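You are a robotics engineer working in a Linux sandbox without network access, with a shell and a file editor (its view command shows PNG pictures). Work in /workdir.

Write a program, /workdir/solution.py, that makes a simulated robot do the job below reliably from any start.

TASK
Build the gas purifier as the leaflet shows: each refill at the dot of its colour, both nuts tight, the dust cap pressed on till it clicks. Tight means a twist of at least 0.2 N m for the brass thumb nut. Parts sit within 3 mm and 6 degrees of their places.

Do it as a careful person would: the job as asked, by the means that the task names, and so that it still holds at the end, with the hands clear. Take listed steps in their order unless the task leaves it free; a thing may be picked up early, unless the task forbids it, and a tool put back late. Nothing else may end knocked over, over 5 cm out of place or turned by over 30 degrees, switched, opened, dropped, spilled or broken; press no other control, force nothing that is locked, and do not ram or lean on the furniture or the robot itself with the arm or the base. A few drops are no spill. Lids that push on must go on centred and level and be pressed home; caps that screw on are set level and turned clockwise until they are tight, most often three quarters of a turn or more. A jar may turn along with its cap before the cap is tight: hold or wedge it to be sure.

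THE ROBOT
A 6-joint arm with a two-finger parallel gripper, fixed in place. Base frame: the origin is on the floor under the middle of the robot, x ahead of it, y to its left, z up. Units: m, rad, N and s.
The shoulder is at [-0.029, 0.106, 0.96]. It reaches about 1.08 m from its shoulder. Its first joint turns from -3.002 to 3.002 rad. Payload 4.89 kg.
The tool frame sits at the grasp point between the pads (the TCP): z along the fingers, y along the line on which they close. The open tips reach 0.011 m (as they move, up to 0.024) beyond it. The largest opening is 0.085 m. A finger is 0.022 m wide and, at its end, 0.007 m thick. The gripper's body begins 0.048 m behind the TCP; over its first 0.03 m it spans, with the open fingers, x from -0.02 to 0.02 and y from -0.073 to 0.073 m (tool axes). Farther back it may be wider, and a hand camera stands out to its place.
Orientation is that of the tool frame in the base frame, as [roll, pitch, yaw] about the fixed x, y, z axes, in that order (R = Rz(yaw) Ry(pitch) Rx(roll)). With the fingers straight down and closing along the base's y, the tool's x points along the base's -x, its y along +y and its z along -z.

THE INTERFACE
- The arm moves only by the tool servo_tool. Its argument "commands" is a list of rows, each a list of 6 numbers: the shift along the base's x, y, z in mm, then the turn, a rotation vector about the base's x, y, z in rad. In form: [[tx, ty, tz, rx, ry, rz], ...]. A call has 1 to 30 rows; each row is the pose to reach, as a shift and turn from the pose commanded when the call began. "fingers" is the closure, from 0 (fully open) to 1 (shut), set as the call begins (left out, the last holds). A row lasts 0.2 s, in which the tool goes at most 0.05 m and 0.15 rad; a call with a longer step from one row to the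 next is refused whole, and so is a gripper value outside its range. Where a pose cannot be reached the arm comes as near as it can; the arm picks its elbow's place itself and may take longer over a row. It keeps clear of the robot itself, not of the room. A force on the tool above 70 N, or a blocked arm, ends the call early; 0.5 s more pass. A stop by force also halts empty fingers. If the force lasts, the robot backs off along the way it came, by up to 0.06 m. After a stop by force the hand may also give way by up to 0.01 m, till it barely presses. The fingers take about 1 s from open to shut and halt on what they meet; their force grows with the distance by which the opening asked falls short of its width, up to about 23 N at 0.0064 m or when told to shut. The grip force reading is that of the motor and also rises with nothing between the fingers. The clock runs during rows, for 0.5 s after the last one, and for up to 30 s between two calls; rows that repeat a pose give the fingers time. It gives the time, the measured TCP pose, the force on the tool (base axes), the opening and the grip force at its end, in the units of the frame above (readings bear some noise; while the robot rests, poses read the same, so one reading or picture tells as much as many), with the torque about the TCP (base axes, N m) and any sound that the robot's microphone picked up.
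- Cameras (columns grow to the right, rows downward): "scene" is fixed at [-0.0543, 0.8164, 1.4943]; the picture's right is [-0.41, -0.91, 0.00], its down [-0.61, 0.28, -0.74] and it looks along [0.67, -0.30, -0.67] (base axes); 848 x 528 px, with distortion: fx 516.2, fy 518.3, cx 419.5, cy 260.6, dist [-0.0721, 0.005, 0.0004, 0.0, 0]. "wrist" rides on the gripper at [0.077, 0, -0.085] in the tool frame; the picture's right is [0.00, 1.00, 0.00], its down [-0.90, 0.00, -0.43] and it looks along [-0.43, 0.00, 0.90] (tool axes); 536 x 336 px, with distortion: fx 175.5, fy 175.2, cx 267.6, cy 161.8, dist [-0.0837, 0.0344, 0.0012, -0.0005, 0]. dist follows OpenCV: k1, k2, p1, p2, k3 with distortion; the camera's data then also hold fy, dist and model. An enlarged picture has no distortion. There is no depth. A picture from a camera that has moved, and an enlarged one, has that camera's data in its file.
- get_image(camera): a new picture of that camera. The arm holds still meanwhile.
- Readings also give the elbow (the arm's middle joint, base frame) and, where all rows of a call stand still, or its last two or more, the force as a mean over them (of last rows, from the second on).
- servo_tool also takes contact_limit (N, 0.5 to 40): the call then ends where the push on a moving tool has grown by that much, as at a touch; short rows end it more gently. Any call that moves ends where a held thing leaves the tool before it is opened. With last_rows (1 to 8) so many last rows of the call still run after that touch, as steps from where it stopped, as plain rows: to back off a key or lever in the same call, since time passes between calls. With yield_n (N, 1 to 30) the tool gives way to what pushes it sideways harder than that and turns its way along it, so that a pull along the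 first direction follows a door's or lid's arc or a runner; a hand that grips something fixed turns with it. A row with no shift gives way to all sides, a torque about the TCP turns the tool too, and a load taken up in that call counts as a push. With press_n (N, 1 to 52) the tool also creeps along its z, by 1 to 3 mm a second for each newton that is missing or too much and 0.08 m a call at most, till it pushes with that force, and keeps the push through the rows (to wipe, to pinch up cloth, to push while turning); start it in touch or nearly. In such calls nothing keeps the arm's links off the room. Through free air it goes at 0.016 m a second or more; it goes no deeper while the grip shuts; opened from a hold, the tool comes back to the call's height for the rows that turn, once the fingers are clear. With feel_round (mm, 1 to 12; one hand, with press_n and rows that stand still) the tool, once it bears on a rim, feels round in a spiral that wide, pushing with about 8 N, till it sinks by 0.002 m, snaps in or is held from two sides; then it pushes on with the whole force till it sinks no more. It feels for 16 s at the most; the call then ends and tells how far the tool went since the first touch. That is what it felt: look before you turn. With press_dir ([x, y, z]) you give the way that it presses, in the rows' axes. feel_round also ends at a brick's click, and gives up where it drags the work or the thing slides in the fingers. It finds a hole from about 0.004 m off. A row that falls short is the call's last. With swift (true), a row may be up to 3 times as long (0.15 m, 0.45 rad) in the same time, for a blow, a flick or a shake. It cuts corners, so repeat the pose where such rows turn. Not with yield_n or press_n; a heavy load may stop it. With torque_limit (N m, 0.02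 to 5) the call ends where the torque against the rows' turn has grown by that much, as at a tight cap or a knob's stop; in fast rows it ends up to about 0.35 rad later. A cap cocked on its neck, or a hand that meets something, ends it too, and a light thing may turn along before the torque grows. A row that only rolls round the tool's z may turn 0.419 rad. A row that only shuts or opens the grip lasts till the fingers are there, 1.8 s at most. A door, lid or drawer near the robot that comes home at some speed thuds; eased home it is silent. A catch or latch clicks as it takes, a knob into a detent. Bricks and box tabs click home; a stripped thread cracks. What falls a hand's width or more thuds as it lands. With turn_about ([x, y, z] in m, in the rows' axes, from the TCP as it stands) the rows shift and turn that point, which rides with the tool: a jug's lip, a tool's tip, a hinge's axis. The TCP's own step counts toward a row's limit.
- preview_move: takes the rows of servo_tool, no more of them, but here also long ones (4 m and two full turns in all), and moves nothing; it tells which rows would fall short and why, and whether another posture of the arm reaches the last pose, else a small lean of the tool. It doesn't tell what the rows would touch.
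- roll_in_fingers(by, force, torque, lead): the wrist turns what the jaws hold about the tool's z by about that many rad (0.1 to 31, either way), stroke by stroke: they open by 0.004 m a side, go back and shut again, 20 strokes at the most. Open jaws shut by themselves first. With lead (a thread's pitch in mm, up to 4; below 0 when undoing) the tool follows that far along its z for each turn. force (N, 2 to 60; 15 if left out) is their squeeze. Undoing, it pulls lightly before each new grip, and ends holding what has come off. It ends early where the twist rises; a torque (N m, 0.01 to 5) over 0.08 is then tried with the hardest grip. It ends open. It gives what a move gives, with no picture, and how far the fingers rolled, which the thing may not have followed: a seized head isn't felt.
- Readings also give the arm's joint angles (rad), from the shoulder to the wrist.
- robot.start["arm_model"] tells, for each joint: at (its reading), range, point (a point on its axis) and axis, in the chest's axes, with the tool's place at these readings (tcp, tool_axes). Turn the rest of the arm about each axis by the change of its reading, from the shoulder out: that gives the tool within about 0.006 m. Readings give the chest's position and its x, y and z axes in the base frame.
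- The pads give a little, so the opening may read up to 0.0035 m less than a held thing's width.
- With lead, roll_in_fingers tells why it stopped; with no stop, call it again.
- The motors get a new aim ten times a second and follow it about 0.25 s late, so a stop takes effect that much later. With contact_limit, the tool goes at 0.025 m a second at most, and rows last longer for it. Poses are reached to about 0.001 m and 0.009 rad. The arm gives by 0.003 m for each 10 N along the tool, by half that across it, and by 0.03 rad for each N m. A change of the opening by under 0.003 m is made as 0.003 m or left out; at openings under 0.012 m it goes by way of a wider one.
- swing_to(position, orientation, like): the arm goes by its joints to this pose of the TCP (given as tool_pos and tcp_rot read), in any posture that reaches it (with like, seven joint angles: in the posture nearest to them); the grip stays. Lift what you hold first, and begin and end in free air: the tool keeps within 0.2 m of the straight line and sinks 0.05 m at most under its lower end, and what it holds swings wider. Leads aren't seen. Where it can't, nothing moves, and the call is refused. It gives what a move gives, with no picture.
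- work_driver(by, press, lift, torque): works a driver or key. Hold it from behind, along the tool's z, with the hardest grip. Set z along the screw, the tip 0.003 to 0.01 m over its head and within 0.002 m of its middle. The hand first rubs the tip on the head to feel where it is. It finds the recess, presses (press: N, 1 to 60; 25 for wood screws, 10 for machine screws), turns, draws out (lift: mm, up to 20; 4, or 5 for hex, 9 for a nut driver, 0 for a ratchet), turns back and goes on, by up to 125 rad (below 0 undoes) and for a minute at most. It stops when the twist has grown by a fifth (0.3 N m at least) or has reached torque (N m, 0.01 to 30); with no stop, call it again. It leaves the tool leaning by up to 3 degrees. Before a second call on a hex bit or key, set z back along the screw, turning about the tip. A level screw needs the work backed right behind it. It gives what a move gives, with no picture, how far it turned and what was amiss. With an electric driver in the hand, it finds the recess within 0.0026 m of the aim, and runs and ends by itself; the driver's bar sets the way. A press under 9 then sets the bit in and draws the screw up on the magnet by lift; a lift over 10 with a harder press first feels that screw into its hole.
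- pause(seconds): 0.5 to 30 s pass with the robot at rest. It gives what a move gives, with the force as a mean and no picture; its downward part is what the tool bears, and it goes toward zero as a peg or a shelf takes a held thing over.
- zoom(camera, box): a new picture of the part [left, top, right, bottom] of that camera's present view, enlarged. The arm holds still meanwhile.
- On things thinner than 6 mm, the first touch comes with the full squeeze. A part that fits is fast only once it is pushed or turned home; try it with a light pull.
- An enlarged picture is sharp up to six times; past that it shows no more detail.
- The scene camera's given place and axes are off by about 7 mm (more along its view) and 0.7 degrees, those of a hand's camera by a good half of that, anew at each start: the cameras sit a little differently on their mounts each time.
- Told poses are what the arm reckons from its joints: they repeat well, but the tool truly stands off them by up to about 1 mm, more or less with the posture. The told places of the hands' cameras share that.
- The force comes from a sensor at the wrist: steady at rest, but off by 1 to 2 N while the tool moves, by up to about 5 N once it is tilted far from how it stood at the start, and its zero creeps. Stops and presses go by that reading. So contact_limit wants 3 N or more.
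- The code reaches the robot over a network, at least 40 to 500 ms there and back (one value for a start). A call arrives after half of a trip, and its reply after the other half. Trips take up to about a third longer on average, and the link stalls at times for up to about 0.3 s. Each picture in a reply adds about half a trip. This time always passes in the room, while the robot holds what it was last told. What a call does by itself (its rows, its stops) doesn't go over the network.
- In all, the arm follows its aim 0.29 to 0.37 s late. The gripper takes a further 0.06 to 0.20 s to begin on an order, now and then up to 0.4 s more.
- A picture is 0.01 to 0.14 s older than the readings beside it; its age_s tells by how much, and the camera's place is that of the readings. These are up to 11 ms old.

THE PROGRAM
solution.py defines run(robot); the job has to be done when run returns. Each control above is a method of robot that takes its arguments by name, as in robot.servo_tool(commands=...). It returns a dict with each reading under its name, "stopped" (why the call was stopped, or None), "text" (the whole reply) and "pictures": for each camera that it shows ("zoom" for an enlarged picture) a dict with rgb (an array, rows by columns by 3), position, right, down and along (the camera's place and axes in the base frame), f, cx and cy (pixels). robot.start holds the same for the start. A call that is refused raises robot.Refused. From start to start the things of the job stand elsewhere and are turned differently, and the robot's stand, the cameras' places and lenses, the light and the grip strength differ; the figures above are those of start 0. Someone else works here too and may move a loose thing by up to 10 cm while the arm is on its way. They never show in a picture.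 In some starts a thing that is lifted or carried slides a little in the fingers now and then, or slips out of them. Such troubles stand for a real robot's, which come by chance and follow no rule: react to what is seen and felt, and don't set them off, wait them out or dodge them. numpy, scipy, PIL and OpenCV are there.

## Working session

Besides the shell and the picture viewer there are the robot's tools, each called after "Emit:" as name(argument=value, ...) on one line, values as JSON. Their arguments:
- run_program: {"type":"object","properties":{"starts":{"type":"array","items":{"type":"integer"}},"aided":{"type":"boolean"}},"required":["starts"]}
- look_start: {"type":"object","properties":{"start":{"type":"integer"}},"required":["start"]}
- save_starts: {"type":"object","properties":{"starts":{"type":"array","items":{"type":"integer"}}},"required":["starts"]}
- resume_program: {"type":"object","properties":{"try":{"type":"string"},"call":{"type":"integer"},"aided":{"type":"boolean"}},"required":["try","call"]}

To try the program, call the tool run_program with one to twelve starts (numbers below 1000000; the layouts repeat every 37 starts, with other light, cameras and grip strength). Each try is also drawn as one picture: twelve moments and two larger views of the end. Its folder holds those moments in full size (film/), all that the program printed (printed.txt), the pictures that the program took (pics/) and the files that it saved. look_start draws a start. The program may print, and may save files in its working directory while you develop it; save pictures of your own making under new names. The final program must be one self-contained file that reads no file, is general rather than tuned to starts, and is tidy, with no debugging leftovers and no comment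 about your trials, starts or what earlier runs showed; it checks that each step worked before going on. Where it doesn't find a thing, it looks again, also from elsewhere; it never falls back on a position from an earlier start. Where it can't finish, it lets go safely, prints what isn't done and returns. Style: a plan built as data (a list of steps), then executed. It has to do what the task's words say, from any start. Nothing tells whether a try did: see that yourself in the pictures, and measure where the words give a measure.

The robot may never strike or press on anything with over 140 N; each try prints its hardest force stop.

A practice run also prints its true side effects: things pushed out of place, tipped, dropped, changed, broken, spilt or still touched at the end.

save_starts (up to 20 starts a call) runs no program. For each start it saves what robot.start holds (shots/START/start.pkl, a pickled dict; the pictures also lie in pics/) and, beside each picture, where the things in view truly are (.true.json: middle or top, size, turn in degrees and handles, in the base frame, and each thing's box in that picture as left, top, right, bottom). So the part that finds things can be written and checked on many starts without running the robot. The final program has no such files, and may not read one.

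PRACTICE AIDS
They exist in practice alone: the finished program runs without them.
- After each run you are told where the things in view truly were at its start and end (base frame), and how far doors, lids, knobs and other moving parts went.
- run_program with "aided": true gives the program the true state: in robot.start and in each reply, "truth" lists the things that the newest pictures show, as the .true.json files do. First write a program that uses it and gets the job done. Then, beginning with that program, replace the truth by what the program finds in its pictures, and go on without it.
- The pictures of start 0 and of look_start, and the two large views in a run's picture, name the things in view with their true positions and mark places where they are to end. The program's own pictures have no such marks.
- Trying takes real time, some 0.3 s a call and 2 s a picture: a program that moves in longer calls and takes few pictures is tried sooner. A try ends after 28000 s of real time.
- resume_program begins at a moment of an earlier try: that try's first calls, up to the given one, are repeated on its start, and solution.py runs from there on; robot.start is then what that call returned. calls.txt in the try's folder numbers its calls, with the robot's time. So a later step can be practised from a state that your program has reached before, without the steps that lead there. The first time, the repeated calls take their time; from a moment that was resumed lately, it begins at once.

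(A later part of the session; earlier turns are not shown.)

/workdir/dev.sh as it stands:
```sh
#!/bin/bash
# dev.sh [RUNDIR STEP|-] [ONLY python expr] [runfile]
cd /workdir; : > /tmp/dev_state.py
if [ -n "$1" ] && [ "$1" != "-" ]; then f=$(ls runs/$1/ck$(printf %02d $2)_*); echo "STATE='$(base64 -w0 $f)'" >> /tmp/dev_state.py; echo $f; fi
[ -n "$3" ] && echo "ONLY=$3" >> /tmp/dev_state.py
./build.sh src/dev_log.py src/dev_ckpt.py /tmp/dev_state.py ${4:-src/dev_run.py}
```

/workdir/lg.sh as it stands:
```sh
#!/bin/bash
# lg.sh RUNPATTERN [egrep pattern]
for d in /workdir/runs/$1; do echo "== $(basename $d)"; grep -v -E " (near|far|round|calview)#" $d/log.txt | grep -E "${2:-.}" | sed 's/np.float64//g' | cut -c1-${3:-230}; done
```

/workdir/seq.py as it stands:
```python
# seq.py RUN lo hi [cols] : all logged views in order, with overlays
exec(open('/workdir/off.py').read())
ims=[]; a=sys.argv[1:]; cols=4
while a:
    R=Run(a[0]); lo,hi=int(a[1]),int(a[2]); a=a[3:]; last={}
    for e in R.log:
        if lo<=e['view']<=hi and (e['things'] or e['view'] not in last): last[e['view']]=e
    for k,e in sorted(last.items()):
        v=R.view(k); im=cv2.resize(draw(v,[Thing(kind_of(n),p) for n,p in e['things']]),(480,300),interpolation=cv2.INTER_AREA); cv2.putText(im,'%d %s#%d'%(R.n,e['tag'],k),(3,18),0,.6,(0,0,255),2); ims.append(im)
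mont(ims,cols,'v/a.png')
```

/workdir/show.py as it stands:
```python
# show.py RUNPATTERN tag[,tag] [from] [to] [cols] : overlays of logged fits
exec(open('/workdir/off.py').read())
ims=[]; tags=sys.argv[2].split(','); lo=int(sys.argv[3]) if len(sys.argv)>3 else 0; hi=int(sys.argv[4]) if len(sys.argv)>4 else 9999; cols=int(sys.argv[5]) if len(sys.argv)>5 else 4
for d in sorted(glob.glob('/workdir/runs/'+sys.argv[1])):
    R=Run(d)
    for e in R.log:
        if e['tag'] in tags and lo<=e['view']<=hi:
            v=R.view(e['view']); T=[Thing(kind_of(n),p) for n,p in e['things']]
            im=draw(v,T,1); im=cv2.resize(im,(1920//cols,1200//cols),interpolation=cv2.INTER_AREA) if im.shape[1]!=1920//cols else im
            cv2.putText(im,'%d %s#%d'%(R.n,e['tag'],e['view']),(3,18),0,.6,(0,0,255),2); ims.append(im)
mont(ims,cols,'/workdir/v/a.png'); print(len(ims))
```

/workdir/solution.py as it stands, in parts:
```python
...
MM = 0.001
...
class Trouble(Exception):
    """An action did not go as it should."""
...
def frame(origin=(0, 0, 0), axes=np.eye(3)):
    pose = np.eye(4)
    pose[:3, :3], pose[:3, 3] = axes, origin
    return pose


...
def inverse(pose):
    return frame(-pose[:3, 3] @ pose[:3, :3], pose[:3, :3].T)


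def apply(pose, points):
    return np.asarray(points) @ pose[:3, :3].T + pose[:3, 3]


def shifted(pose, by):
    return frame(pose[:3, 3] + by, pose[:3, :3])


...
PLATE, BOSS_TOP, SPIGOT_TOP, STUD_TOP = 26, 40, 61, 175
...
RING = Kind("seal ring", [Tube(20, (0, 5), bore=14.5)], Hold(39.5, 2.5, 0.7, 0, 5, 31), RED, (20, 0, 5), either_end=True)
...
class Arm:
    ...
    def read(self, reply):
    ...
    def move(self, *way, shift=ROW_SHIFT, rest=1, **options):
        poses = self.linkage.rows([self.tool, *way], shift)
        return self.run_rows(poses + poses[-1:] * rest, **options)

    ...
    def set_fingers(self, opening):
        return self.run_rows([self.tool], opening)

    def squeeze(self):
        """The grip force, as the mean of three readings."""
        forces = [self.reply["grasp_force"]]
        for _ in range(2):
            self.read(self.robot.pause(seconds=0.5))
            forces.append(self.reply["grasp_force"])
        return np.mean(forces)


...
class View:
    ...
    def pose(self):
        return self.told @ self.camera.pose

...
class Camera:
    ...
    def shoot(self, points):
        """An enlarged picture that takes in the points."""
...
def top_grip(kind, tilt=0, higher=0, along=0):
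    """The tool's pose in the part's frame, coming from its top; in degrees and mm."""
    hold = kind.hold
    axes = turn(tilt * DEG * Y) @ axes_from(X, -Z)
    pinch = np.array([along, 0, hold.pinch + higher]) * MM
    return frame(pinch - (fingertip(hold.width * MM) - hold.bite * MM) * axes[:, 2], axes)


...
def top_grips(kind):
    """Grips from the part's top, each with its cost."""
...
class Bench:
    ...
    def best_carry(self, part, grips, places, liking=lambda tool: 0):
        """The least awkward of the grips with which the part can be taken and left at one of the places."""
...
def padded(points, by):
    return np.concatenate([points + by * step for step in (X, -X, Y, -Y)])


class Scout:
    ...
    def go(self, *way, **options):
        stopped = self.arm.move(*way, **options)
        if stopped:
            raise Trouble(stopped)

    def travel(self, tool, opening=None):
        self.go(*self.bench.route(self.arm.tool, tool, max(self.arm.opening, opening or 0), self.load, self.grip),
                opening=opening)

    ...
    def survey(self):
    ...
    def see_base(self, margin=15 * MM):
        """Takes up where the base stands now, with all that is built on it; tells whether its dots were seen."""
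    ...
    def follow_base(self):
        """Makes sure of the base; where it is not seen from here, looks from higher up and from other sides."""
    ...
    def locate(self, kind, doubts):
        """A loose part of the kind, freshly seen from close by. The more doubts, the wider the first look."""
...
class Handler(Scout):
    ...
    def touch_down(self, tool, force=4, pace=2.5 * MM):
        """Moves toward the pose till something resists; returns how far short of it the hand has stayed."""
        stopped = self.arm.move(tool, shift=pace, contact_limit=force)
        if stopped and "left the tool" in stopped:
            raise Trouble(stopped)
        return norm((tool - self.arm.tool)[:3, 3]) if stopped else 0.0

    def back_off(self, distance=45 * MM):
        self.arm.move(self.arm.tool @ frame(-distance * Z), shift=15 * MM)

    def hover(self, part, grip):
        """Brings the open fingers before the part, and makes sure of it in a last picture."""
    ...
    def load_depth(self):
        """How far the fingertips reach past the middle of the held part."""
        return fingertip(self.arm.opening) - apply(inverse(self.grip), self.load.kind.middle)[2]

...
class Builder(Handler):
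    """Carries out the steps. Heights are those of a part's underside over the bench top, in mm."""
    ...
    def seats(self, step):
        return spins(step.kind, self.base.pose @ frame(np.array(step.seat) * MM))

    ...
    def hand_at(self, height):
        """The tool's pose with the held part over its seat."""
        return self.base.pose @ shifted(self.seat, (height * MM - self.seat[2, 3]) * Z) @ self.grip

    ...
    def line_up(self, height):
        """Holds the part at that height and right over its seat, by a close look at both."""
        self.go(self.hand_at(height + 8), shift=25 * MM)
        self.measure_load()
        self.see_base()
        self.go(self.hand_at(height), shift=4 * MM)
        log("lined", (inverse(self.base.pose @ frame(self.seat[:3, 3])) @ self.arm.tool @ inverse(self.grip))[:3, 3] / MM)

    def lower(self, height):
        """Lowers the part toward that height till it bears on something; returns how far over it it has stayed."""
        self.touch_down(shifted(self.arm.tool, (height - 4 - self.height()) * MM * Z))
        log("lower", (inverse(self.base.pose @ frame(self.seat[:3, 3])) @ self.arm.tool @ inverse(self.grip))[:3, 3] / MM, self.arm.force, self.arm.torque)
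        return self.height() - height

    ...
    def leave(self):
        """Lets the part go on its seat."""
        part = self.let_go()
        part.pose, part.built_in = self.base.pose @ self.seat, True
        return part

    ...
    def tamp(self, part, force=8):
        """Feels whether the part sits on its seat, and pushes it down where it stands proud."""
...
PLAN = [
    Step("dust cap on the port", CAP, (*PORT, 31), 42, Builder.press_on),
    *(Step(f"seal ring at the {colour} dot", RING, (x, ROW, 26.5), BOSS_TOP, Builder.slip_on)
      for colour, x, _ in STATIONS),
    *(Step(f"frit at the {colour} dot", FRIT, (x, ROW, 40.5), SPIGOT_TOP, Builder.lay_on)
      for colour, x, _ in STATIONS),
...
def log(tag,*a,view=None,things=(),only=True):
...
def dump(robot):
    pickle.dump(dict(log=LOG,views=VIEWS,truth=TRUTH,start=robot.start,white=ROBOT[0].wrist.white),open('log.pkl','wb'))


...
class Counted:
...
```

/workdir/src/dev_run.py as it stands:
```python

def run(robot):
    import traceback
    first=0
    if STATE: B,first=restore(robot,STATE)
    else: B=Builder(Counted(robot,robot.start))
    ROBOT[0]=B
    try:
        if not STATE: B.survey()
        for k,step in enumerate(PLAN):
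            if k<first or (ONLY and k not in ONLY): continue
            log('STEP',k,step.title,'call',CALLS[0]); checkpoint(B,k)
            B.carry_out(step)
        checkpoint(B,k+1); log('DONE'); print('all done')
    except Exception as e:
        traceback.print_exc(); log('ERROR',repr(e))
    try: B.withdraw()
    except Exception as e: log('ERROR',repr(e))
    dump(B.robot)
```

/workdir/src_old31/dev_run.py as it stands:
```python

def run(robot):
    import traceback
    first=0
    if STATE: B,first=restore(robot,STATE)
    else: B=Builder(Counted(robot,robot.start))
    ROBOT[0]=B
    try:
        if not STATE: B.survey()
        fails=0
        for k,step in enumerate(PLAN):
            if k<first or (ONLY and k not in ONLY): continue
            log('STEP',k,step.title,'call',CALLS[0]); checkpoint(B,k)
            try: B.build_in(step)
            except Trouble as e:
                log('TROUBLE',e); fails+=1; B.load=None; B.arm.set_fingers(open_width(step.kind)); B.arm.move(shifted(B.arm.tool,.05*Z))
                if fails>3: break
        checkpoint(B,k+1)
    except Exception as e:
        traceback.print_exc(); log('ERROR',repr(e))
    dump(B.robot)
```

```bash
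cd /workdir; ./lg.sh '033_start[24]' 'RING|shaken|back|home' 100 | awk '{printf "%s | ", $0} /home|==|RING/{print ""}'; ./lg.sh '033_*' 'STEP|lined|lower|top|feel|heard|TROUBLE|ERROR|before|open|off' 160
```

```text
== 033_start2 | 
  50.5 RING 0 | 
 104.3 shaken#26 34.80 0.10 None |  106.4 back 10.40 34.80 0.10 stopped in row 7: the force on the tool  |  109.0 home#27 0.75 [0.01 -0.21 -0.06] | 
 129.6 shaken#29 36.70 0.07 None |  131.4 back 9.20 36.70 0.10 stopped in row 6: the force on the tool  |  133.9 home#30 0.73 [0.37 -0.80 -0.05] | 
 154.6 shaken#32 34.80 0.07 None |  156.9 back 10.00 34.80 0.10 stopped in row 8: the force on the tool  |  159.2 home#33 0.76 [0.05 -0.11 -0.05] | 
 179.0 shaken#35 36.70 0.07 None |  181.3 back 8.90 36.70 0.10 stopped in row 8: the force on the tool  |  183.9 home#36 0.81 [0.47 0.38 -0.09] | 
 183.9 RING 1 | 
 213.3 shaken#42 36.00 0.03 None |  215.7 back 9.20 36.00 0.00 stopped in row 9: the force on the tool  |  218.4 home#43 0.73 [-0.24 -0.08 -0.08] | 
 238.9 shaken#45 34.80 0.10 None |  241.1 back 10.10 34.80 0.10 stopped in row 8: the force on the tool  |  243.7 home#46 0.73 [0.46 -0.86 -0.12] | 
 263.5 shaken#48 36.70 0.07 None |  265.5 back 8.90 36.70 0.30 stopped in row 7: the force on the tool  |  268.1 home#49 0.74 [0.25 -0.37 0.00] | 
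 288.9 shaken#51 34.80 0.00 None |  291.1 back 9.90 34.80 0.20 stopped in row 8: the force on the tool  |  293.6 home#52 0.79 [0.75 0.12 -0.04] | 
 293.6 RING 2 | 
 321.9 shaken#58 35.30 0.03 None |  323.9 back 9.20 35.30 0.00 stopped in row 7: the force on the tool  |  326.5 home#59 0.81 [0.60 0.48 -0.01] | 
 346.3 shaken#61 37.20 0.03 None |  348.8 back 7.90 37.20 0.10 stopped in row 9: the force on the tool  |  351.1 home#62 0.79 [0.78 0.90 -0.01] | 
 372.0 shaken#64 35.30 0.07 None |  374.3 back 9.20 35.30 0.30 stopped in row 8: the force on the tool  |  376.9 home#65 0.79 [0.45 0.44 0.02] | 
 396.8 shaken#67 37.20 0.00 None |  399.0 back 8.60 37.20 0.30 stopped in row 8: the force on the tool  |  401.6 home#68 0.75 [0.94 -0.15 0.05] | 
== 033_start4 | 
  57.3 RING 0 | 
 109.7 shaken#26 35.30 0.07 None |  111.8 back 9.50 35.30 0.10 stopped in row 7: the force on the tool  |  114.5 home#27 0.73 [0.23 -0.42 -0.07] | 
 136.4 shaken#29 37.10 0.10 None |  138.6 back 7.90 37.10 0.30 stopped in row 7: the force on the tool  |  141.4 home#30 0.73 [-0.01 -0.67 -0.09] | 
 162.8 shaken#32 35.30 0.07 None |  164.6 back 9.80 35.30 0.00 stopped in row 5: the force on the tool  |  167.3 home#33 0.72 [0.59 -0.87 -0.07] | 
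 188.9 shaken#35 37.10 0.07 None |  190.9 back 9.00 37.10 0.90 stopped in row 6: the force on the tool  |  193.5 home#36 0.75 [0.31 -0.95 -0.08] | 
 193.5 RING 1 | 
 226.0 shaken#42 37.10 0.03 None |  228.2 back 8.90 37.10 0.20 stopped in row 7: the force on the tool  |  230.8 home#43 0.76 [0.61 -0.16 0.02] | 
 252.9 shaken#45 35.30 0.07 None |  255.1 back 9.20 35.30 0.30 stopped in row 7: the force on the tool  |  257.8 home#46 0.82 [0.14 0.25 -0.02] | 
 279.4 shaken#48 37.40 0.07 None |  281.8 back 9.10 37.40 0.40 stopped in row 9: the force on the tool  |  284.6 home#49 0.75 [0.38 -0.11 -0.05] | 
 306.1 shaken#51 35.30 0.07 None |  308.2 back 8.90 35.30 0.10 stopped in row 7: the force on the tool  |  310.9 home#52 0.78 [0.76 -0.38 0.01] | 
 310.9 RING 2 | 
 343.2 shaken#58 35.30 0.07 None |  345.6 back 9.60 35.30 0.60 stopped in row 8: the force on the tool  |  348.3 home#59 0.77 [0.20 0.10 -0.05] | 
 370.1 shaken#61 36.40 0.03 None |  372.3 back 9.10 36.40 0.60 stopped in row 7: the force on the tool  |  374.8 home#62 0.77 [0.76 -0.03 -0.02] | 
 397.5 shaken#64 34.30 0.07 None |  399.3 back 12.10 34.70 0.30 stopped in row 5: the force on the tool  |  402.0 home#65 0.75 [0.82 0.38 -0.04] | 
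 423.6 shaken#67 37.10 0.50 None |  426.7 back 0.90 37.10 1.00 None |  429.4 home#68 0.63 [1.27 0.81 -0.04] | 
== 033_start0
 100.6 back 10.40 35.10 0.00 stopped in row 6: the force on the tool 
 124.6 back 9.80 36.30 0.50 stopped in row 7: the force on the tool 
 148.0 back 9.70 34.30 0.00 stopped in row 8: the force on the tool 
 172.4 back 9.20 36.70 0.70 stopped in row 8: the force on the tool 
 204.2 back 10.50 35.90 0.10 stopped in row 6: the force on the tool 
 228.1 back 10.20 33.90 0.00 stopped in row 8: the force on the tool 
 250.9 back 9.10 36.70 0.00 stopped in row 6: the force on the tool 
 274.8 back 10.20 34.70 0.20 stopped in row 6: the force on the tool 
 308.3 back 9.60 34.30 0.00 stopped in row 8: the force on the tool 
 332.3 back 9.30 36.70 0.30 stopped in row 6: the force on the tool 
 356.0 back 9.70 35.50 0.30 stopped in row 7: the force on the tool 
 380.2 back 8.70 36.70 0.10 stopped in row 8: the force on the tool 
 382.6 STEP 6
 400.6 ERROR Trouble('stopped in row 6: the held thing left the tool; the commanded pose is now the measured one')
== 033_start1
 113.6 back 9.70 34.40 0.00 stopped in row 8: the force on the tool 
 138.1 back 8.80 35.90 0.20 stopped in row 7: the force on the tool 
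 162.8 back 9.20 34.80 0.00 stopped in row 8: the force on the tool 
 186.4 back 8.90 36.90 0.10 stopped in row 7: the force on the tool 
 220.2 back 8.50 36.50 0.00 stopped in row 8: the force on the tool 
 279.4 back 8.90 34.40 0.10 stopped in row 9: the force on the tool 
 304.0 back 8.30 37.60 0.10 stopped in row 8: the force on the tool 
 328.6 back 8.70 34.40 0.10 stopped in row 7: the force on the tool 
 353.9 back 8.40 36.50 0.10 stopped in row 7: the force on the tool 
 356.5 STEP 6
 385.0 lined [-0.10 -0.68 24.37]
 388.2 lower [0.16 -0.50 -1.93] [-0.60 0.00 0.40] [-0.01 -0.13 0.03]
 388.2 before#71 24.90 [-0.60 0.00 0.40]
 388.2 beforeS#72 
 389.9 open#73 34.80 [-0.70 -0.20 0.10]
 389.9 openS#74 
 391.8 off#75 34.80 [-0.80 -0.50 -0.50]
 391.8 offS#76 
 396.0 top -2.51 [-0.30 -0.10 1.20]
 397.1 STEP 9
 428.2 lined [-0.52 -0.32 14.04]
 430.6 lower [0.29 -0.34 -0.06] [-0.30 0.20 0.80] [-0.06 -0.07 0.03]
 430.6 before#85 23.90 [-0.30 0.20 0.80]
 430.6 beforeS#86 
 432.1 open#87 33.60 [-0.50 0.10 0.50]
 432.1 openS#88 
 434.0 off#89 33.60 [0.10 -0.10 -0.20]
 434.0 offS#90 
 438.1 top -1.67 [-0.20 0.00 1.30]
== 033_start2
 106.4 back 10.40 34.80 0.10 stopped in row 7: the force on the tool 
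 131.4 back 9.20 36.70 0.10 stopped in row 6: the force on the tool 
 156.9 back 10.00 34.80 0.10 stopped in row 8: the force on the tool 
 181.3 back 8.90 36.70 0.10 stopped in row 8: the force on the tool 
 215.7 back 9.20 36.00 0.00 stopped in row 9: the force on the tool 
 241.1 back 10.10 34.80 0.10 stopped in row 8: the force on the tool 
 265.5 back 8.90 36.70 0.30 stopped in row 7: the force on the tool 
 291.1 back 9.90 34.80 0.20 stopped in row 8: the force on the tool 
 323.9 back 9.20 35.30 0.00 stopped in row 7: the force on the tool 
 348.8 back 7.90 37.20 0.10 stopped in row 9: the force on the tool 
 374.3 back 9.20 35.30 0.30 stopped in row 8: the force on the tool 
 399.0 back 8.60 37.20 0.30 stopped in row 8: the force on the tool 
 401.6 STEP 6
 427.7 lined [0.52 0.20 23.38]
 430.8 lower [0.08 0.09 -1.32] [1.60 -0.90 1.50] [0.15 0.22 -0.03]
 430.8 before#77 24.70 [1.60 -0.90 1.50]
 430.8 beforeS#78 
 432.5 open#79 34.80 [1.60 -0.80 1.00]
 432.5 openS#80 
 434.5 off#81 34.80 [0.80 -0.80 0.20]
 434.5 offS#82 
 438.7 top -1.63 [0.80 -1.10 1.30]
 439.9 STEP 9
 469.3 lined [0.07 0.29 14.53]
 471.9 lower [0.21 0.30 -0.97] [1.20 -0.30 2.40] [0.06 0.14 -0.02]
 471.9 before#91 24.00 [1.20 -0.30 2.40]
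 471.9 beforeS#92 
 473.4 open#93 33.60 [1.30 -0.60 1.80]
 473.4 openS#94 
 475.4 off#95 33.60 [1.20 -0.20 1.10]
 475.4 offS#96 
 479.6 top -2.56 [0.80 -0.40 3.00]
== 033_start4
 111.8 back 9.50 35.30 0.10 stopped in row 7: the force on the tool 
 138.6 back 7.90 37.10 0.30 stopped in row 7: the force on the tool 
 164.6 back 9.80 35.30 0.00 stopped in row 5: the force on the tool 
 190.9 back 9.00 37.10 0.90 stopped in row 6: the force on the tool 
 228.2 back 8.90 37.10 0.20 stopped in row 7: the force on the tool 
 255.1 back 9.20 35.30 0.30 stopped in row 7: the force on the tool 
 281.8 back 9.10 37.40 0.40 stopped in row 9: the force on the tool 
 308.2 back 8.90 35.30 0.10 stopped in row 7: the force on the tool 
 345.6 back 9.60 35.30 0.60 stopped in row 8: the force on the tool 
 372.3 back 9.10 36.40 0.60 stopped in row 7: the force on the tool 
 399.3 back 12.10 34.70 0.30 stopped in row 5: the force on the tool 
 429.4 STEP 6
 458.7 lined [0.10 -0.49 23.55]
 462.0 lower [0.30 -0.19 -0.85] [1.10 -0.70 0.60] [0.09 0.11 -0.02]
 462.0 before#77 24.80 [1.10 -0.70 0.60]
 462.0 beforeS#78 
 464.2 open#79 34.70 [1.20 -0.40 0.20]
 464.2 openS#80 
 466.6 off#81 34.70 [1.40 -0.80 -0.50]
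 466.6 offS#82 
 471.3 top -1.97 [0.40 -0.90 0.50]
 472.5 STEP 9
 503.1 lined [-0.32 -0.37 14.12]
 505.8 lower [-0.02 -0.03 -1.08] [2.20 -1.30 0.60] [0.18 0.23 0.01]
 505.8 before#91 24.10 [2.20 -1.30 0.60]
 505.8 beforeS#92 
 507.9 open#93 33.60 [2.20 -1.70 0.20]
 507.9 openS#94 
 510.4 off#95 33.60 [2.00 -1.60 0.00]
 510.4 offS#96 
 515.4 top -3.24 [1.60 -1.60 1.40]
```

```bash
cd /workdir; timeout 200 python3 seq.py 033_start0 25 36 033_start1 25 32 033_start1 44 46 033_start1 54 54
```

```text
(no output)
```

View /workdir/v/a.png

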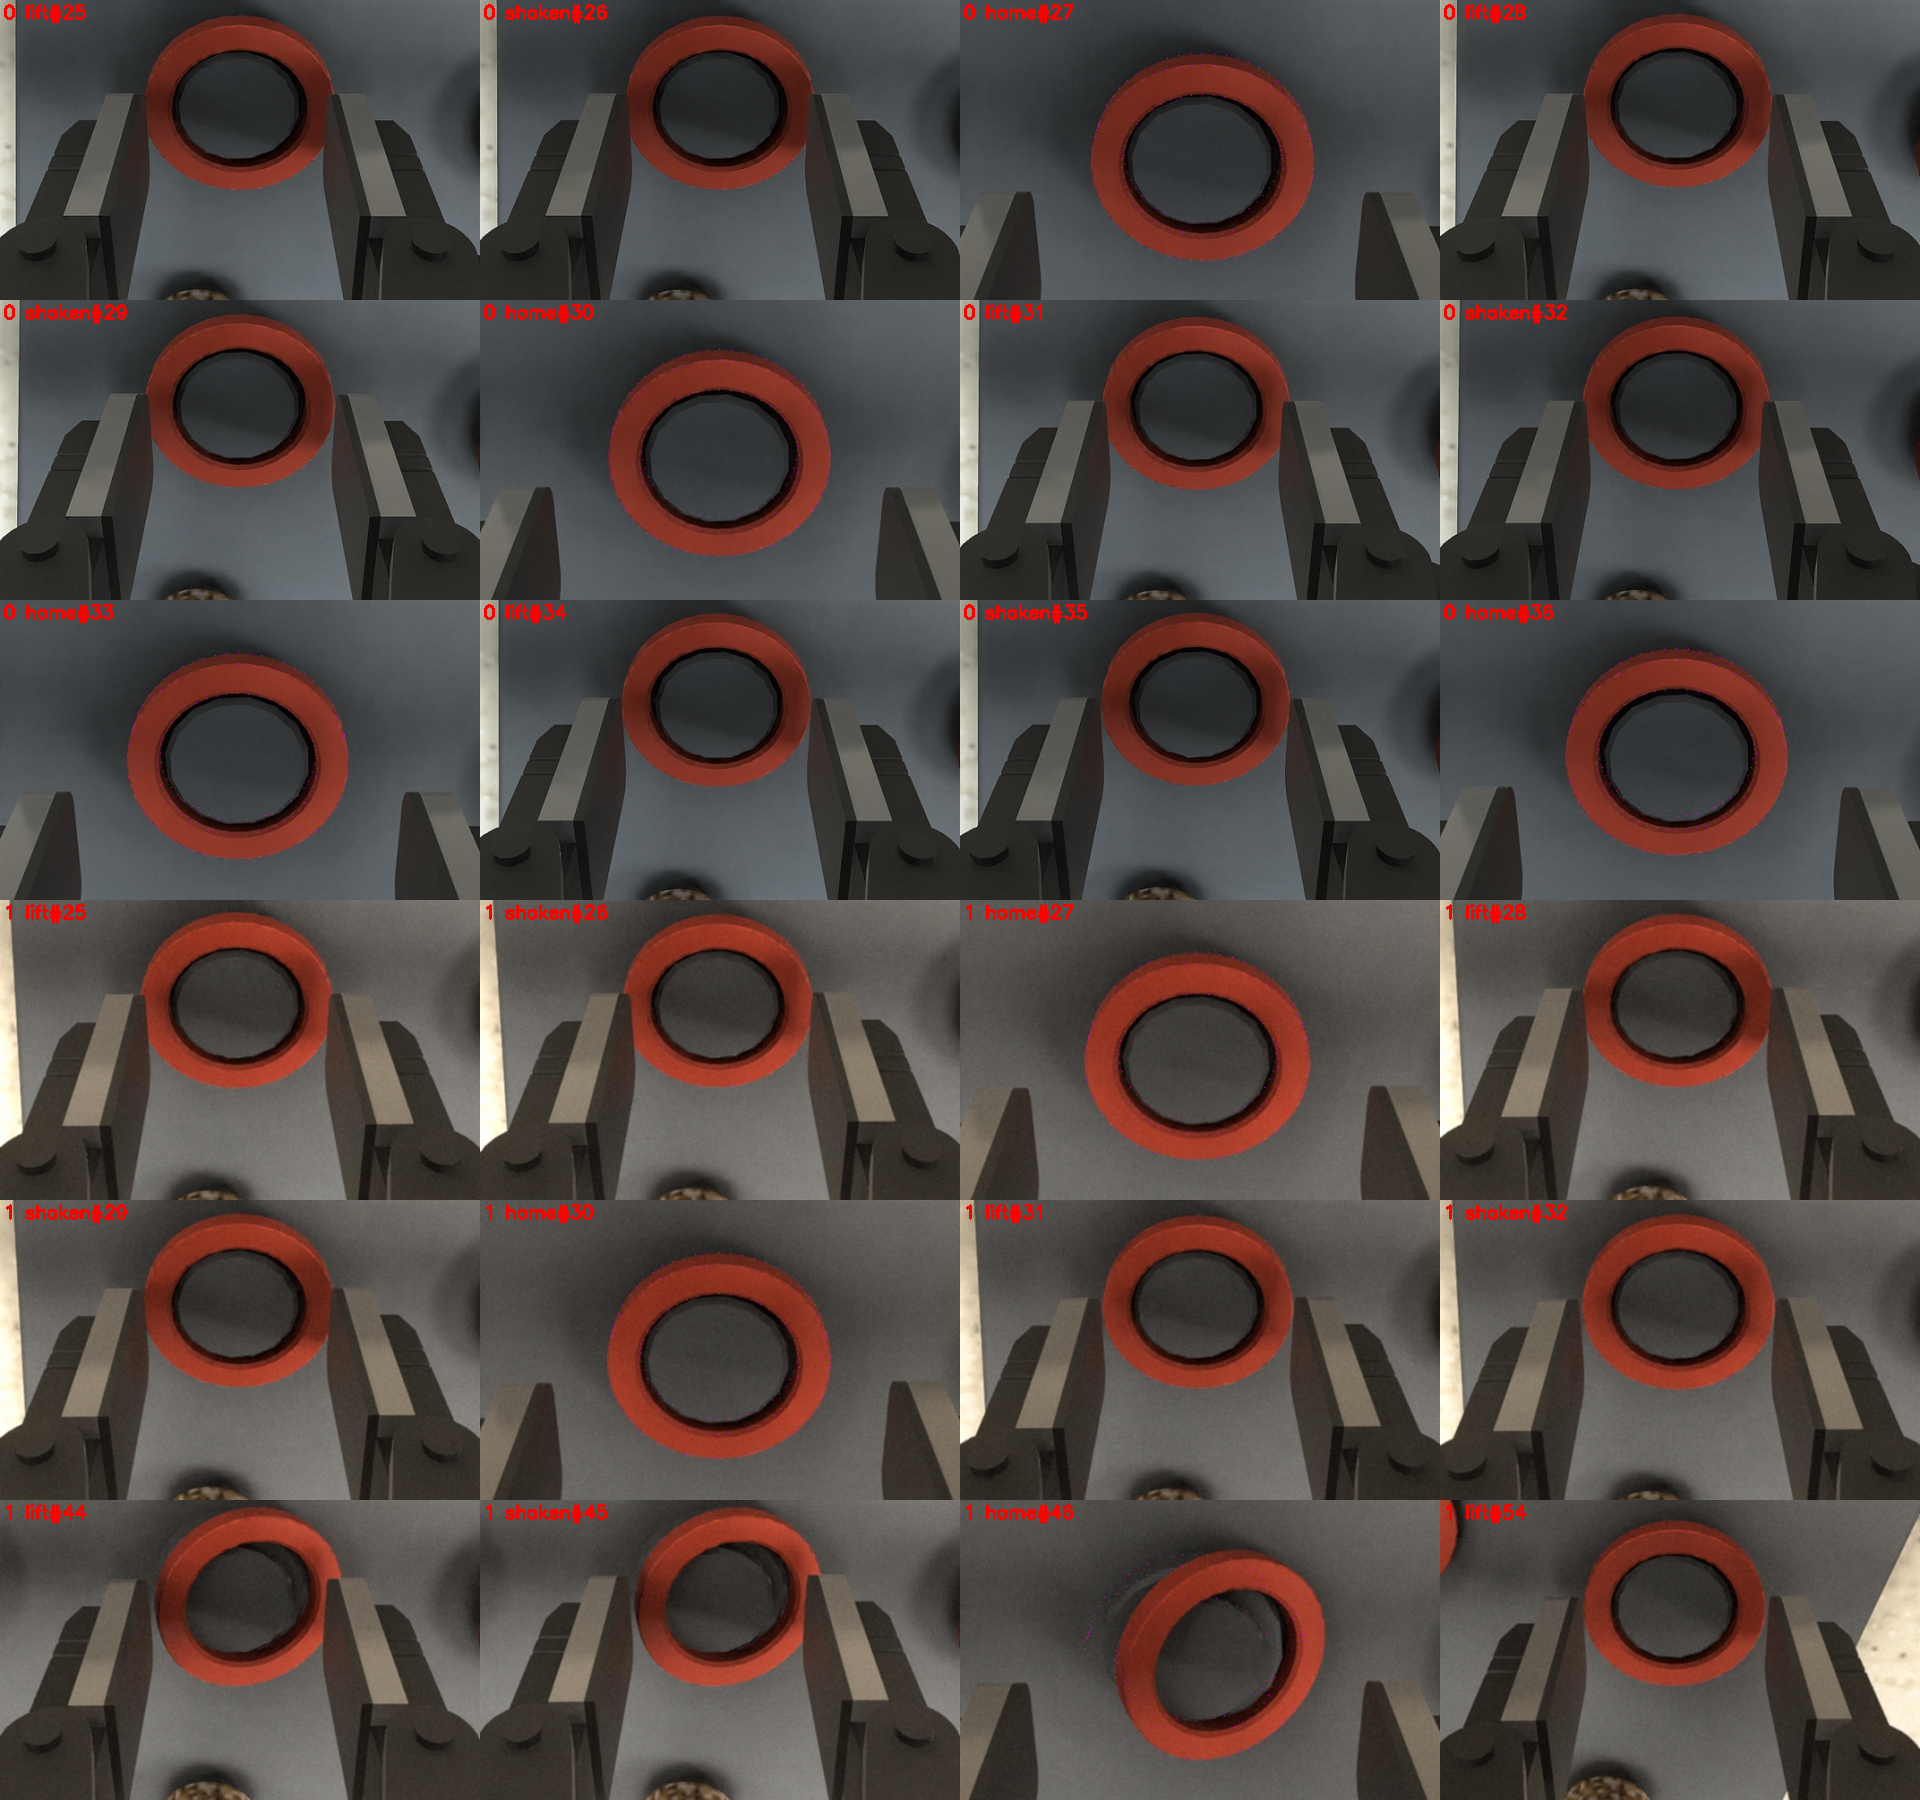

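```bash
cd /workdir
cat > src/dev_x.py <<'EOF'

def snap(B,tag,pts,*a):
    log(tag,B.arm.opening/MM,B.arm.reply['grasp_force'],*a,view=B.wrist.shoot(padded(pts,.012)))
def v1(B,step,variant):
    A=B.arm
    for tries in range(5):
        ring=B.locate(RING,0); c=B.bench.best_carry(ring,top_grips(RING),B.seats(step),B.blindness)
        if not c:
            ring.pose=frame(ring.middle-.0025*Z); c=B.bench.best_carry(ring,top_grips(RING),B.seats(step),B.blindness)
        ring.pose=c.taken; B.seat=inverse(B.base.pose)@c.left; B.hover(ring,c.grip); home=ring.pose.copy()
        B.touch_down(home@c.grip@frame(.0011*Z),5,.004); low=A.tool; A.set_fingers(0); o0=A.opening
        s=None
        if o0>.036: s=A.move(shifted(low,.0063*Z),rest=4)
        o1=A.opening
        snap(B,'v1',ring.corners,o0/MM,s and s[17:50])
        if .016<o1<.023: break
        A.set_fingers(.05); B.back_off()
    else: raise Trouble('no pick')
    B.load=ring; B.grip=B.first_grip=top_grip(RING)@frame(-.001*Z); B.grip[:2,3]=0
    if variant=='deep':
        sh=B.touch_down(shifted(A.tool,-.004*Z),3,.001); z0=A.tool[2,3]
        s=A.set_fingers(.0305); snap(B,'relax',ring.corners,sh/MM,(z0-low[2,3])/MM,s and s[17:50])
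        s=A.move(shifted(A.tool,-.0038*Z),shift=.001,contact_limit=9); snap(B,'pushed',ring.corners,(A.tool[2,3]-z0)/MM,s and s[17:50])
        B.grip=B.first_grip=B.grip@frame(.004*Z)
    s=A.move(shifted(A.tool,.02*Z),shift=.006); snap(B,'up',apply(A.tool@inverse(B.grip),RING.corners),s and s[17:50])
    return ring
def release(B,step,variant):
    A=B.arm; pts=lambda: apply(A.tool@inverse(B.grip),RING.corners)
    B.travel(shifted(B.hand_at(190),-.04*B.base.pose[:3,1])); B.follow_base(); B.travel(B.hand_at(190))
    B.go(B.hand_at(72),shift=.025); B.see_base(); B.go(B.hand_at(63.5),shift=.003); snap(B,'over',pts())
    if variant=='relax':
        s=A.set_fingers(.032); snap(B,'relaxed',pts(),s and s[17:50])
    if variant=='drop':
        B.go(B.hand_at(62.5)); s=A.set_fingers(.05)
    else:
        s=A.move(B.hand_at(56),shift=.0015,contact_limit=5,rest=2)
    seat=apply(B.base.pose@B.seat,RING.corners)
    snap(B,'entered',np.r_[pts(),seat],s and s[17:50])
    if variant!='drop' and A.opening>.036:
        B.line_up(BOSS_TOP+3); B.lower(PLATE+max(B.load_depth()/MM,2.5)+2)
    part=B.leave(); snap(B,'left',np.r_[seat,seat+.012*Z])
    try: B.tamp(part)
    except Trouble as e: log('TAMP',e)
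    part.built_in=True; B.go(shifted(A.tool,.015*Z),opening=.06); snap(B,'end',np.r_[seat,seat+.012*Z])
def run(robot):
    import traceback
    B=ROBOT[0]=Builder(Counted(robot,robot.start))
    try:
        B.survey()
        V=['deep','relax','drop']
        for k in range(3):
            log('RING',k,V[k])
            try:
                v1(B,PLAN[1+k],V[k]); release(B,PLAN[1+k],V[k])
            except Trouble as e:
                log('TROUBLE',e); B.load=None; B.arm.set_fingers(.05); B.back_off()
    except Exception as e:
        traceback.print_exc(); log('ERROR',repr(e))
    dump(B.robot)
EOF
./dev.sh - - "" src/dev_x.py; python3 -c "import ast;ast.parse(open('solution.py').read())"
```

```text
(no output)
```

Emit:
run_program(starts=[1,2,4,7], aided=true)

```text
start 1: the program ran to its end; ended at 251 s after 182 calls; force stops 0; side effects: none; picture: runs/034_start1/film.png
truly, at the start (base frame, m): purifier base middle [0.61, 0.444, 0.838], turned 62.0 degrees; red seal ring middle [0.29, 0.66, 0.768], turned -46.0 degrees; bronze frit middle [0.34, 0.709, 0.768], turned -46.0 degrees; blue moisture refill middle [0.527, 0.649, 0.794], turned 17.0 degrees; clear sleeve middle [0.781, 0.565, 0.801], turned -138.0 degrees; sleeve head middle [0.771, 0.325, 0.772], turned -45.0 degrees; red seal ring middle [0.342, 0.606, 0.768], turned -46.0 degrees; bronze frit middle [0.393, 0.655, 0.768], turned -46.0 degrees; green oxygen refill middle [0.463, 0.77, 0.794], turned 170.0 degrees; clear sleeve middle [0.964, 0.375, 0.801], turned -93.0 degrees; sleeve head middle [0.824, 0.272, 0.772], turned -45.0 degrees; red seal ring middle [0.395, 0.552, 0.768], turned -46.0 degrees; bronze frit middle [0.445, 0.601, 0.768], turned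 -46.0 degrees; black hydrocarbon refill middle [0.48, 0.711, 0.794], turned -70.0 degrees; clear sleeve middle [0.919, 0.302, 0.809], turned 71.0 degrees; sleeve head middle [0.877, 0.219, 0.772], turned -45.0 degrees
truly, at the end (base frame, m): purifier base middle [0.61, 0.444, 0.838], turned 62.0 degrees; red seal ring middle [0.297, 0.656, 0.768], turned -53.0 degrees; bronze frit middle [0.337, 0.712, 0.768], turned -46.0 degrees; blue moisture refill middle [0.522, 0.649, 0.794], turned 16.0 degrees; clear sleeve middle [0.781, 0.565, 0.801], turned -138.0 degrees; sleeve head middle [0.771, 0.325, 0.772], turned -45.0 degrees; red seal ring middle [0.608, 0.452, 0.788], turned -28.0 degrees; bronze frit middle [0.389, 0.658, 0.768], turned -47.0 degrees; green oxygen refill middle [0.462, 0.771, 0.794], turned 169.0 degrees; clear sleeve middle [0.964, 0.375, 0.801], turned -93.0 degrees; sleeve head middle [0.824, 0.272, 0.772], turned -45.0 degrees; red seal ring middle [0.383, 0.559, 0.768], turned -51.0 degrees; bronze frit middle [0.44, 0.603, 0.768], turned -47.0 degrees; black hydrocarbon refill middle [0.477, 0.712, 0.794], turned -71.0 degrees; clear sleeve middle [0.919, 0.302, 0.809], turned 71.0 degrees; sleeve head middle [0.877, 0.219, 0.772], turned -45.0 degrees

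start 2: the program ran to its end; ended at 248 s after 183 calls; force stops 0; side effects: none; picture: runs/034_start2/film.png
truly, at the start (base frame, m): purifier base middle [0.656, 0.51, 0.838], turned -65.0 degrees; red seal ring middle [0.331, 0.699, 0.768], turned -45.0 degrees; bronze frit middle [0.38, 0.749, 0.768], turned -45.0 degrees; blue moisture refill middle [0.55, 0.706, 0.794], turned -45.0 degrees; clear sleeve middle [0.98, 0.431, 0.801], turned -121.0 degrees; sleeve head middle [0.802, 0.398, 0.772], turned -118.0 degrees; red seal ring middle [0.384, 0.646, 0.768], turned -45.0 degrees; bronze frit middle [0.433, 0.695, 0.768], turned -45.0 degrees; green oxygen refill middle [0.468, 0.822, 0.794], turned -36.0 degrees; clear sleeve middle [0.806, 0.541, 0.801], turned 76.0 degrees; sleeve head middle [0.859, 0.308, 0.772], turned -45.0 degrees; red seal ring middle [0.437, 0.593, 0.768], turned -45.0 degrees; bronze frit middle [0.486, 0.642, 0.768], turned -45.0 degrees; black hydrocarbon refill middle [0.509, 0.778, 0.794], turned 168.0 degrees; clear sleeve middle [0.936, 0.32, 0.809], turned -101.0 degrees; sleeve head middle [0.912, 0.255, 0.772], turned -45.0 degrees
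truly, at the end (base frame, m): purifier base middle [0.656, 0.51, 0.838], turned -65.0 degrees; red seal ring middle [0.359, 0.68, 0.76], turned -42.0 degrees; bronze frit middle [0.379, 0.749, 0.768], turned -45.0 degrees; blue moisture refill middle [0.549, 0.708, 0.794], turned -45.0 degrees; clear sleeve middle [0.98, 0.431, 0.801], turned -121.0 degrees; red seal ring middle [0.659, 0.507, 0.788], turned -53.0 degrees; bronze frit middle [0.431, 0.697, 0.768], turned -45.0 degrees; green oxygen refill middle [0.468, 0.823, 0.794], turned -36.0 degrees; clear sleeve middle [0.806, 0.541, 0.801], turned 76.0 degrees; red seal ring middle [0.441, 0.591, 0.768], turned -50.0 degrees; bronze frit middle [0.485, 0.644, 0.768], turned -45.0 degrees; black hydrocarbon refill middle [0.509, 0.779, 0.794], turned 169.0 degrees; clear sleeve middle [0.936, 0.32, 0.809], turned -101.0 degrees; sleeve head middle [0.912, 0.255, 0.772], turned -45.0 degrees; filling parts board middle [0.443, 0.708, 0.76], turned -45.0 degrees; leaflet middle [0.701, 0.867, 0.883], turned -53.0 degrees

start 4: the program ran to its end; ended at 372 s after 266 calls; force stops 0; side effects: none; picture: runs/034_start4/film.png
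truly, at the start (base frame, m): purifier base middle [0.52, 0.537, 0.838], turned 68.0 degrees; red seal ring middle [0.214, 0.728, 0.768], turned -47.0 degrees; bronze frit middle [0.265, 0.776, 0.768], turned -47.0 degrees; blue moisture refill middle [0.472, 0.739, 0.794], turned 176.0 degrees; clear sleeve middle [0.735, 0.592, 0.801], turned 8.0 degrees; sleeve head middle [0.7, 0.396, 0.772], turned -45.0 degrees; red seal ring middle [0.266, 0.673, 0.768], turned -47.0 degrees; bronze frit middle [0.316, 0.722, 0.768], turned -47.0 degrees; green oxygen refill middle [0.29, 0.946, 0.786], turned 86.0 degrees; clear sleeve middle [0.902, 0.39, 0.801], turned 156.0 degrees; sleeve head middle [0.753, 0.343, 0.772], turned -45.0 degrees; red seal ring middle [0.317, 0.619, 0.768], turned -47.0 degrees; bronze frit middle [0.368, 0.667, 0.768], turned -47.0 degrees; black hydrocarbon refill middle [0.426, 0.813, 0.794], turned 161.0 degrees; clear sleeve middle [0.749, 0.481, 0.809], turned 126.0 degrees; sleeve head middle [0.806, 0.29, 0.772], turned -45.0 degrees
truly, at the end (base frame, m): purifier base middle [0.52, 0.537, 0.838], turned 68.0 degrees; red seal ring middle [0.212, 0.736, 0.768], turned -48.0 degrees; bronze frit middle [0.264, 0.783, 0.768], turned -48.0 degrees; blue moisture refill middle [0.471, 0.74, 0.794], turned 174.0 degrees; clear sleeve middle [0.735, 0.592, 0.801], turned 8.0 degrees; red seal ring middle [0.241, 0.688, 0.768], turned -34.0 degrees; bronze frit middle [0.314, 0.727, 0.768], turned -48.0 degrees; green oxygen refill middle [0.29, 0.946, 0.786], turned 86.0 degrees; clear sleeve middle [0.902, 0.39, 0.801], turned 156.0 degrees; red seal ring middle [0.275, 0.647, 0.76], turned -49.0 degrees; bronze frit middle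 [0.364, 0.672, 0.768], turned -48.0 degrees; black hydrocarbon refill middle [0.427, 0.816, 0.794], turned 159.0 degrees; clear sleeve middle [0.749, 0.481, 0.809], turned 126.0 degrees; sleeve head middle [0.806, 0.29, 0.772], turned -45.0 degrees; teal clamp bar middle [0.668, 0.258, 0.772], turned -45.0 degrees; brass thumb nut middle [0.761, 0.26, 0.766], turned 94.0 degrees

start 7: the program ran to its end; ended at 356 s after 259 calls; force stops 0; side effects: none; picture: runs/034_start7/film.png
truly, at the start (base frame, m): purifier base middle [0.534, 0.521, 0.838], turned -86.0 degrees; red seal ring middle [0.224, 0.73, 0.768], turned -42.0 degrees; bronze frit middle [0.271, 0.782, 0.768], turned -42.0 degrees; blue moisture refill middle [0.435, 0.827, 0.794], turned -4.0 degrees; clear sleeve middle [0.938, 0.247, 0.801], turned -9.0 degrees; sleeve head middle [0.747, 0.412, 0.772], turned -154.0 degrees; red seal ring middle [0.28, 0.68, 0.768], turned -42.0 degrees; bronze frit middle [0.327, 0.732, 0.768], turned -42.0 degrees; green oxygen refill middle [0.371, 0.84, 0.794], turned 47.0 degrees; clear sleeve middle [0.862, 0.463, 0.801], turned 7.0 degrees; sleeve head middle [0.726, 0.356, 0.772], turned 40.0 degrees; red seal ring middle [0.336, 0.63, 0.768], turned -42.0 degrees; bronze frit middle [0.383, 0.682, 0.768], turned -42.0 degrees; black hydrocarbon refill middle [0.387, 0.799, 0.794], turned -42.0 degrees; clear sleeve middle [0.947, 0.375, 0.801], turned 21.0 degrees; sleeve head middle [0.836, 0.32, 0.772], turned 170.0 degrees
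truly, at the end (base frame, m): purifier base middle [0.534, 0.521, 0.838], turned -86.0 degrees; red seal ring middle [0.245, 0.699, 0.768], turned -36.0 degrees; bronze frit middle [0.286, 0.755, 0.768], turned -37.0 degrees; blue moisture refill middle [0.444, 0.816, 0.794], turned 2.0 degrees; clear sleeve middle [0.938, 0.247, 0.801], turned -9.0 degrees; sleeve head middle [0.747, 0.412, 0.772], turned -154.0 degrees; red seal ring middle [0.305, 0.654, 0.768], turned -36.0 degrees; bronze frit middle [0.346, 0.71, 0.768], turned -37.0 degrees; green oxygen refill middle [0.379, 0.822, 0.794], turned 53.0 degrees; clear sleeve middle [0.862, 0.463, 0.801], turned 7.0 degrees; sleeve head middle [0.726, 0.356, 0.772], turned 40.0 degrees; red seal ring middle [0.37, 0.606, 0.768], turned -51.0 degrees; bronze frit middle [0.407, 0.666, 0.768], turned -37.0 degrees; black hydrocarbon refill middle [0.399, 0.783, 0.794], turned -36.0 degrees; clear sleeve middle [0.947, 0.375, 0.801], turned 21.0 degrees; sleeve head middle [0.836, 0.32, 0.772], turned 170.0 degrees
```

```bash
cd /workdir; ./lg.sh '034_*' 'RING|v1|relax|pushed|up|over|entered|left|end|top|TAMP|TROUBLE|ERROR' 110 | cut -c8- | awk '{printf "%s | ", $0} /end|start|TROUBLE/{print ""}'; timeout 200 python3 show.py '034_start[12]' v1,relax,pushed,up,relaxed,entered,left,end 0 200 6
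```

```text
start1 | 
RING 0 deep | hover#24 0.74 1.00 [-0.78 -1.20 0.11] | v1#25 35.20 22.40 39.50 None | hover#29 0.73 1.00 [-0.88 -1.20 -0.22] | v1#30 19.60 21.60 40.10 None | relax#31 30.40 0.10 4.10 7.80 None | pushed#32 30.40 0.20 -4.00 None | up#33 30.80 0.00 None | over#36 30.40 0.10 | entered#37 30.40 0.10 None | left#38 49.60 0.10 | top -6.13 [-0.60 -0.10 0.60] | TAMP the top of the seal ring is -6 mm off | end#39 60.80 0.00 | 
RING 1 relax | hover#43 0.45 1.00 [-0.43 0.20 0.34] | v1#44 26.80 21.50 26.80 None | hover#48 0.42 1.00 [-0.30 0.00 -0.04] | v1#49 29.60 22.10 29.60 None | hover#53 0.73 1.00 [-0.11 -1.59 -0.38] | v1#54 18.80 21.70 40.10 None | up#55 18.80 21.80 None | over#58 18.80 21.90 | relaxed#59 32.50 0.10 None | entered#60 32.50 0.00 None | left#61 49.20 0.10 | top 9.86 [-0.20 -0.40 0.00] | TAMP stopped in row 3: the held thing left the tool; the commanded pose is now the measured one | end#62 60.40 0.10 | 
RING 2 drop | hover#66 0.74 1.00 [-0.52 -1.18 -0.23] | v1#67 10.40 12.50 38.80  the held thing left the tool; th | hover#71 0.28 0.86 [0.47 -0.47 -0.08] | TROUBLE the seal ring is not where it was seen | 
start2 | 
RING 0 deep | hover#24 0.75 1.00 [0.19 1.23 -0.39] | v1#25 18.70 40.40 39.60 None | relax#26 30.70 1.90 4.00 6.10 None | pushed#27 31.70 3.60 -2.80 None | up#28 30.50 0.00 None | over#31 30.50 0.10 | entered#32 30.50 0.00 None | left#33 49.70 0.10 | top -6.30 [0.40 0.00 0.80] | TAMP the top of the seal ring is -6 mm off | end#34 60.50 0.10 | 
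RING 1 relax | hover#38 0.78 1.00 [-0.06 1.02 -0.38] | v1#39 18.70 40.90 40.10 None | up#40 18.70 40.60 None | over#43 18.70 40.40 | relaxed#44 31.70 0.00 None | entered#45 31.70 0.00 None | left#46 49.70 0.10 | top 7.53 [0.40 -0.40 1.10] | top 1.23 [0.50 0.30 1.60] | end#47 59.50 0.10 | 
RING 2 drop | hover#51 0.75 1.00 [0.40 0.87 -0.26] | v1#52 28.30 40.50 38.90  the held thing left the tool; th | hover#56 0.33 1.00 [0.03 0.58 0.01] | v1#57 27.60 40.60 27.60 None | hover#61 0.35 0.86 [0.15 0.39 0.01] | v1#62 25.90 40.90 25.90 None | hover#66 0.36 1.00 [0.25 0.72 -0.01] | v1#67 25.90 40.70 25.90 None | hover#71 0.18 0.07 [0.30 0.89 -0.08] | TROUBLE the seal ring is not where it was seen | 
start4 | 
RING 0 deep | hover#24 0.74 1.00 [0.23 0.63 -0.28] | v1#25 34.30 25.70 38.80 None | hover#29 0.74 1.00 [0.47 0.68 -0.10] | v1#30 0.00 21.20 38.80  the held thing left the tool; th | hover#34 0.74 1.00 [0.77 0.31 -0.40] | v1#35 20.30 1.20 38.80  the held thing left the tool; th | relax#36 30.80 0.10 6.21 8.50 None | pushed#37 30.80 0.00 -4.50 None | up#38 30.80 0.10 None | over#41 30.80 0.00 | entered#42 30.80 0.00 None | left#43 50.00 0.10 | top -6.43 [0.60 -0.20 0.10] | TAMP the top of the seal ring is -6 mm off | end#44 59.80 0.10 | 
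RING 1 relax | hover#48 0.82 1.00 [0.26 0.50 -0.39] | v1#49 11.20 2.00 39.90  the held thing left the tool; th | hover#53 0.33 1.00 [0.02 0.29 -0.06] | v1#54 9.50 25.30 9.50 None | hover#64 0.80 1.00 [0.12 0.55 -0.23] | v1#65 0.00 21.10 0.00 None | hover#69 0.84 1.00 [0.02 0.40 -0.31] | v1#70 0.00 20.80 0.00 None | hover#74 0.82 1.00 [0.13 0.67 -0.35] | v1#75 0.00 19.40 0.00 None | TROUBLE no pick | 
RING 2 drop | hover#79 0.84 1.00 [0.44 0.46 -0.25] | v1#80 0.00 20.90 0.00 None | hover#84 0.84 1.00 [0.38 0.24 -0.08] | v1#85 0.00 20.90 0.00 None | hover#89 0.84 1.00 [0.33 0.44 -0.38] | v1#90 0.00 20.30 0.00 None | hover#94 0.83 1.00 [0.28 0.30 -0.36] | v1#95 0.00 21.10 0.00 None | hover#99 0.83 1.00 [0.45 0.46 -0.21] | v1#100 0.00 21.10 0.00 None | TROUBLE no pick | 
start7 | 
RING 0 deep | hover#24 0.75 1.00 [-0.56 1.49 -0.30] | v1#25 0.00 22.70 38.80  the held thing left the tool; th | hover#29 0.35 0.86 [-0.91 1.00 0.08] | v1#30 26.50 28.70 26.50 None | hover#34 0.31 0.86 [0.05 0.42 0.00] | v1#35 26.50 28.60 26.50 None | hover#39 0.35 1.00 [-0.79 1.03 0.07] | v1#40 26.50 28.40 26.50 None | hover#44 0.34 0.86 [-0.43 0.94 -0.04] | v1#45 26.50 28.60 26.50 None | TROUBLE no pick | 
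RING 1 relax | hover#49 0.40 0.92 [-0.62 1.06 0.01] | v1#50 26.50 28.70 26.50 None | hover#54 0.39 0.92 [-0.24 0.89 0.09] | v1#55 26.50 29.20 26.50 None | hover#59 0.37 0.87 [-0.52 0.80 0.02] | v1#60 26.50 29.20 26.50 None | hover#64 0.38 0.86 [-0.28 0.37 0.09] | v1#65 26.50 28.40 26.50 None | hover#69 0.37 0.86 [-0.55 0.87 -0.01] | v1#70 26.50 28.70 26.50 None | TROUBLE no pick | 
RING 2 drop | hover#74 0.37 0.86 [-0.41 0.61 0.01] | v1#75 26.50 28.80 26.50 None | hover#79 0.37 0.86 [-0.23 0.71 -0.02] | v1#80 26.50 28.70 26.50 None | hover#84 0.36 0.86 [-0.35 0.69 -0.00] | v1#85 26.50 29.00 26.50 None | hover#89 0.37 0.86 [-0.51 0.51 0.12] | v1#90 26.50 29.30 26.50 None | hover#94 0.37 0.93 [-0.82 1.03 0.07] | v1#95 26.50 29.00 26.50 None | TROUBLE no pick | 
34
```

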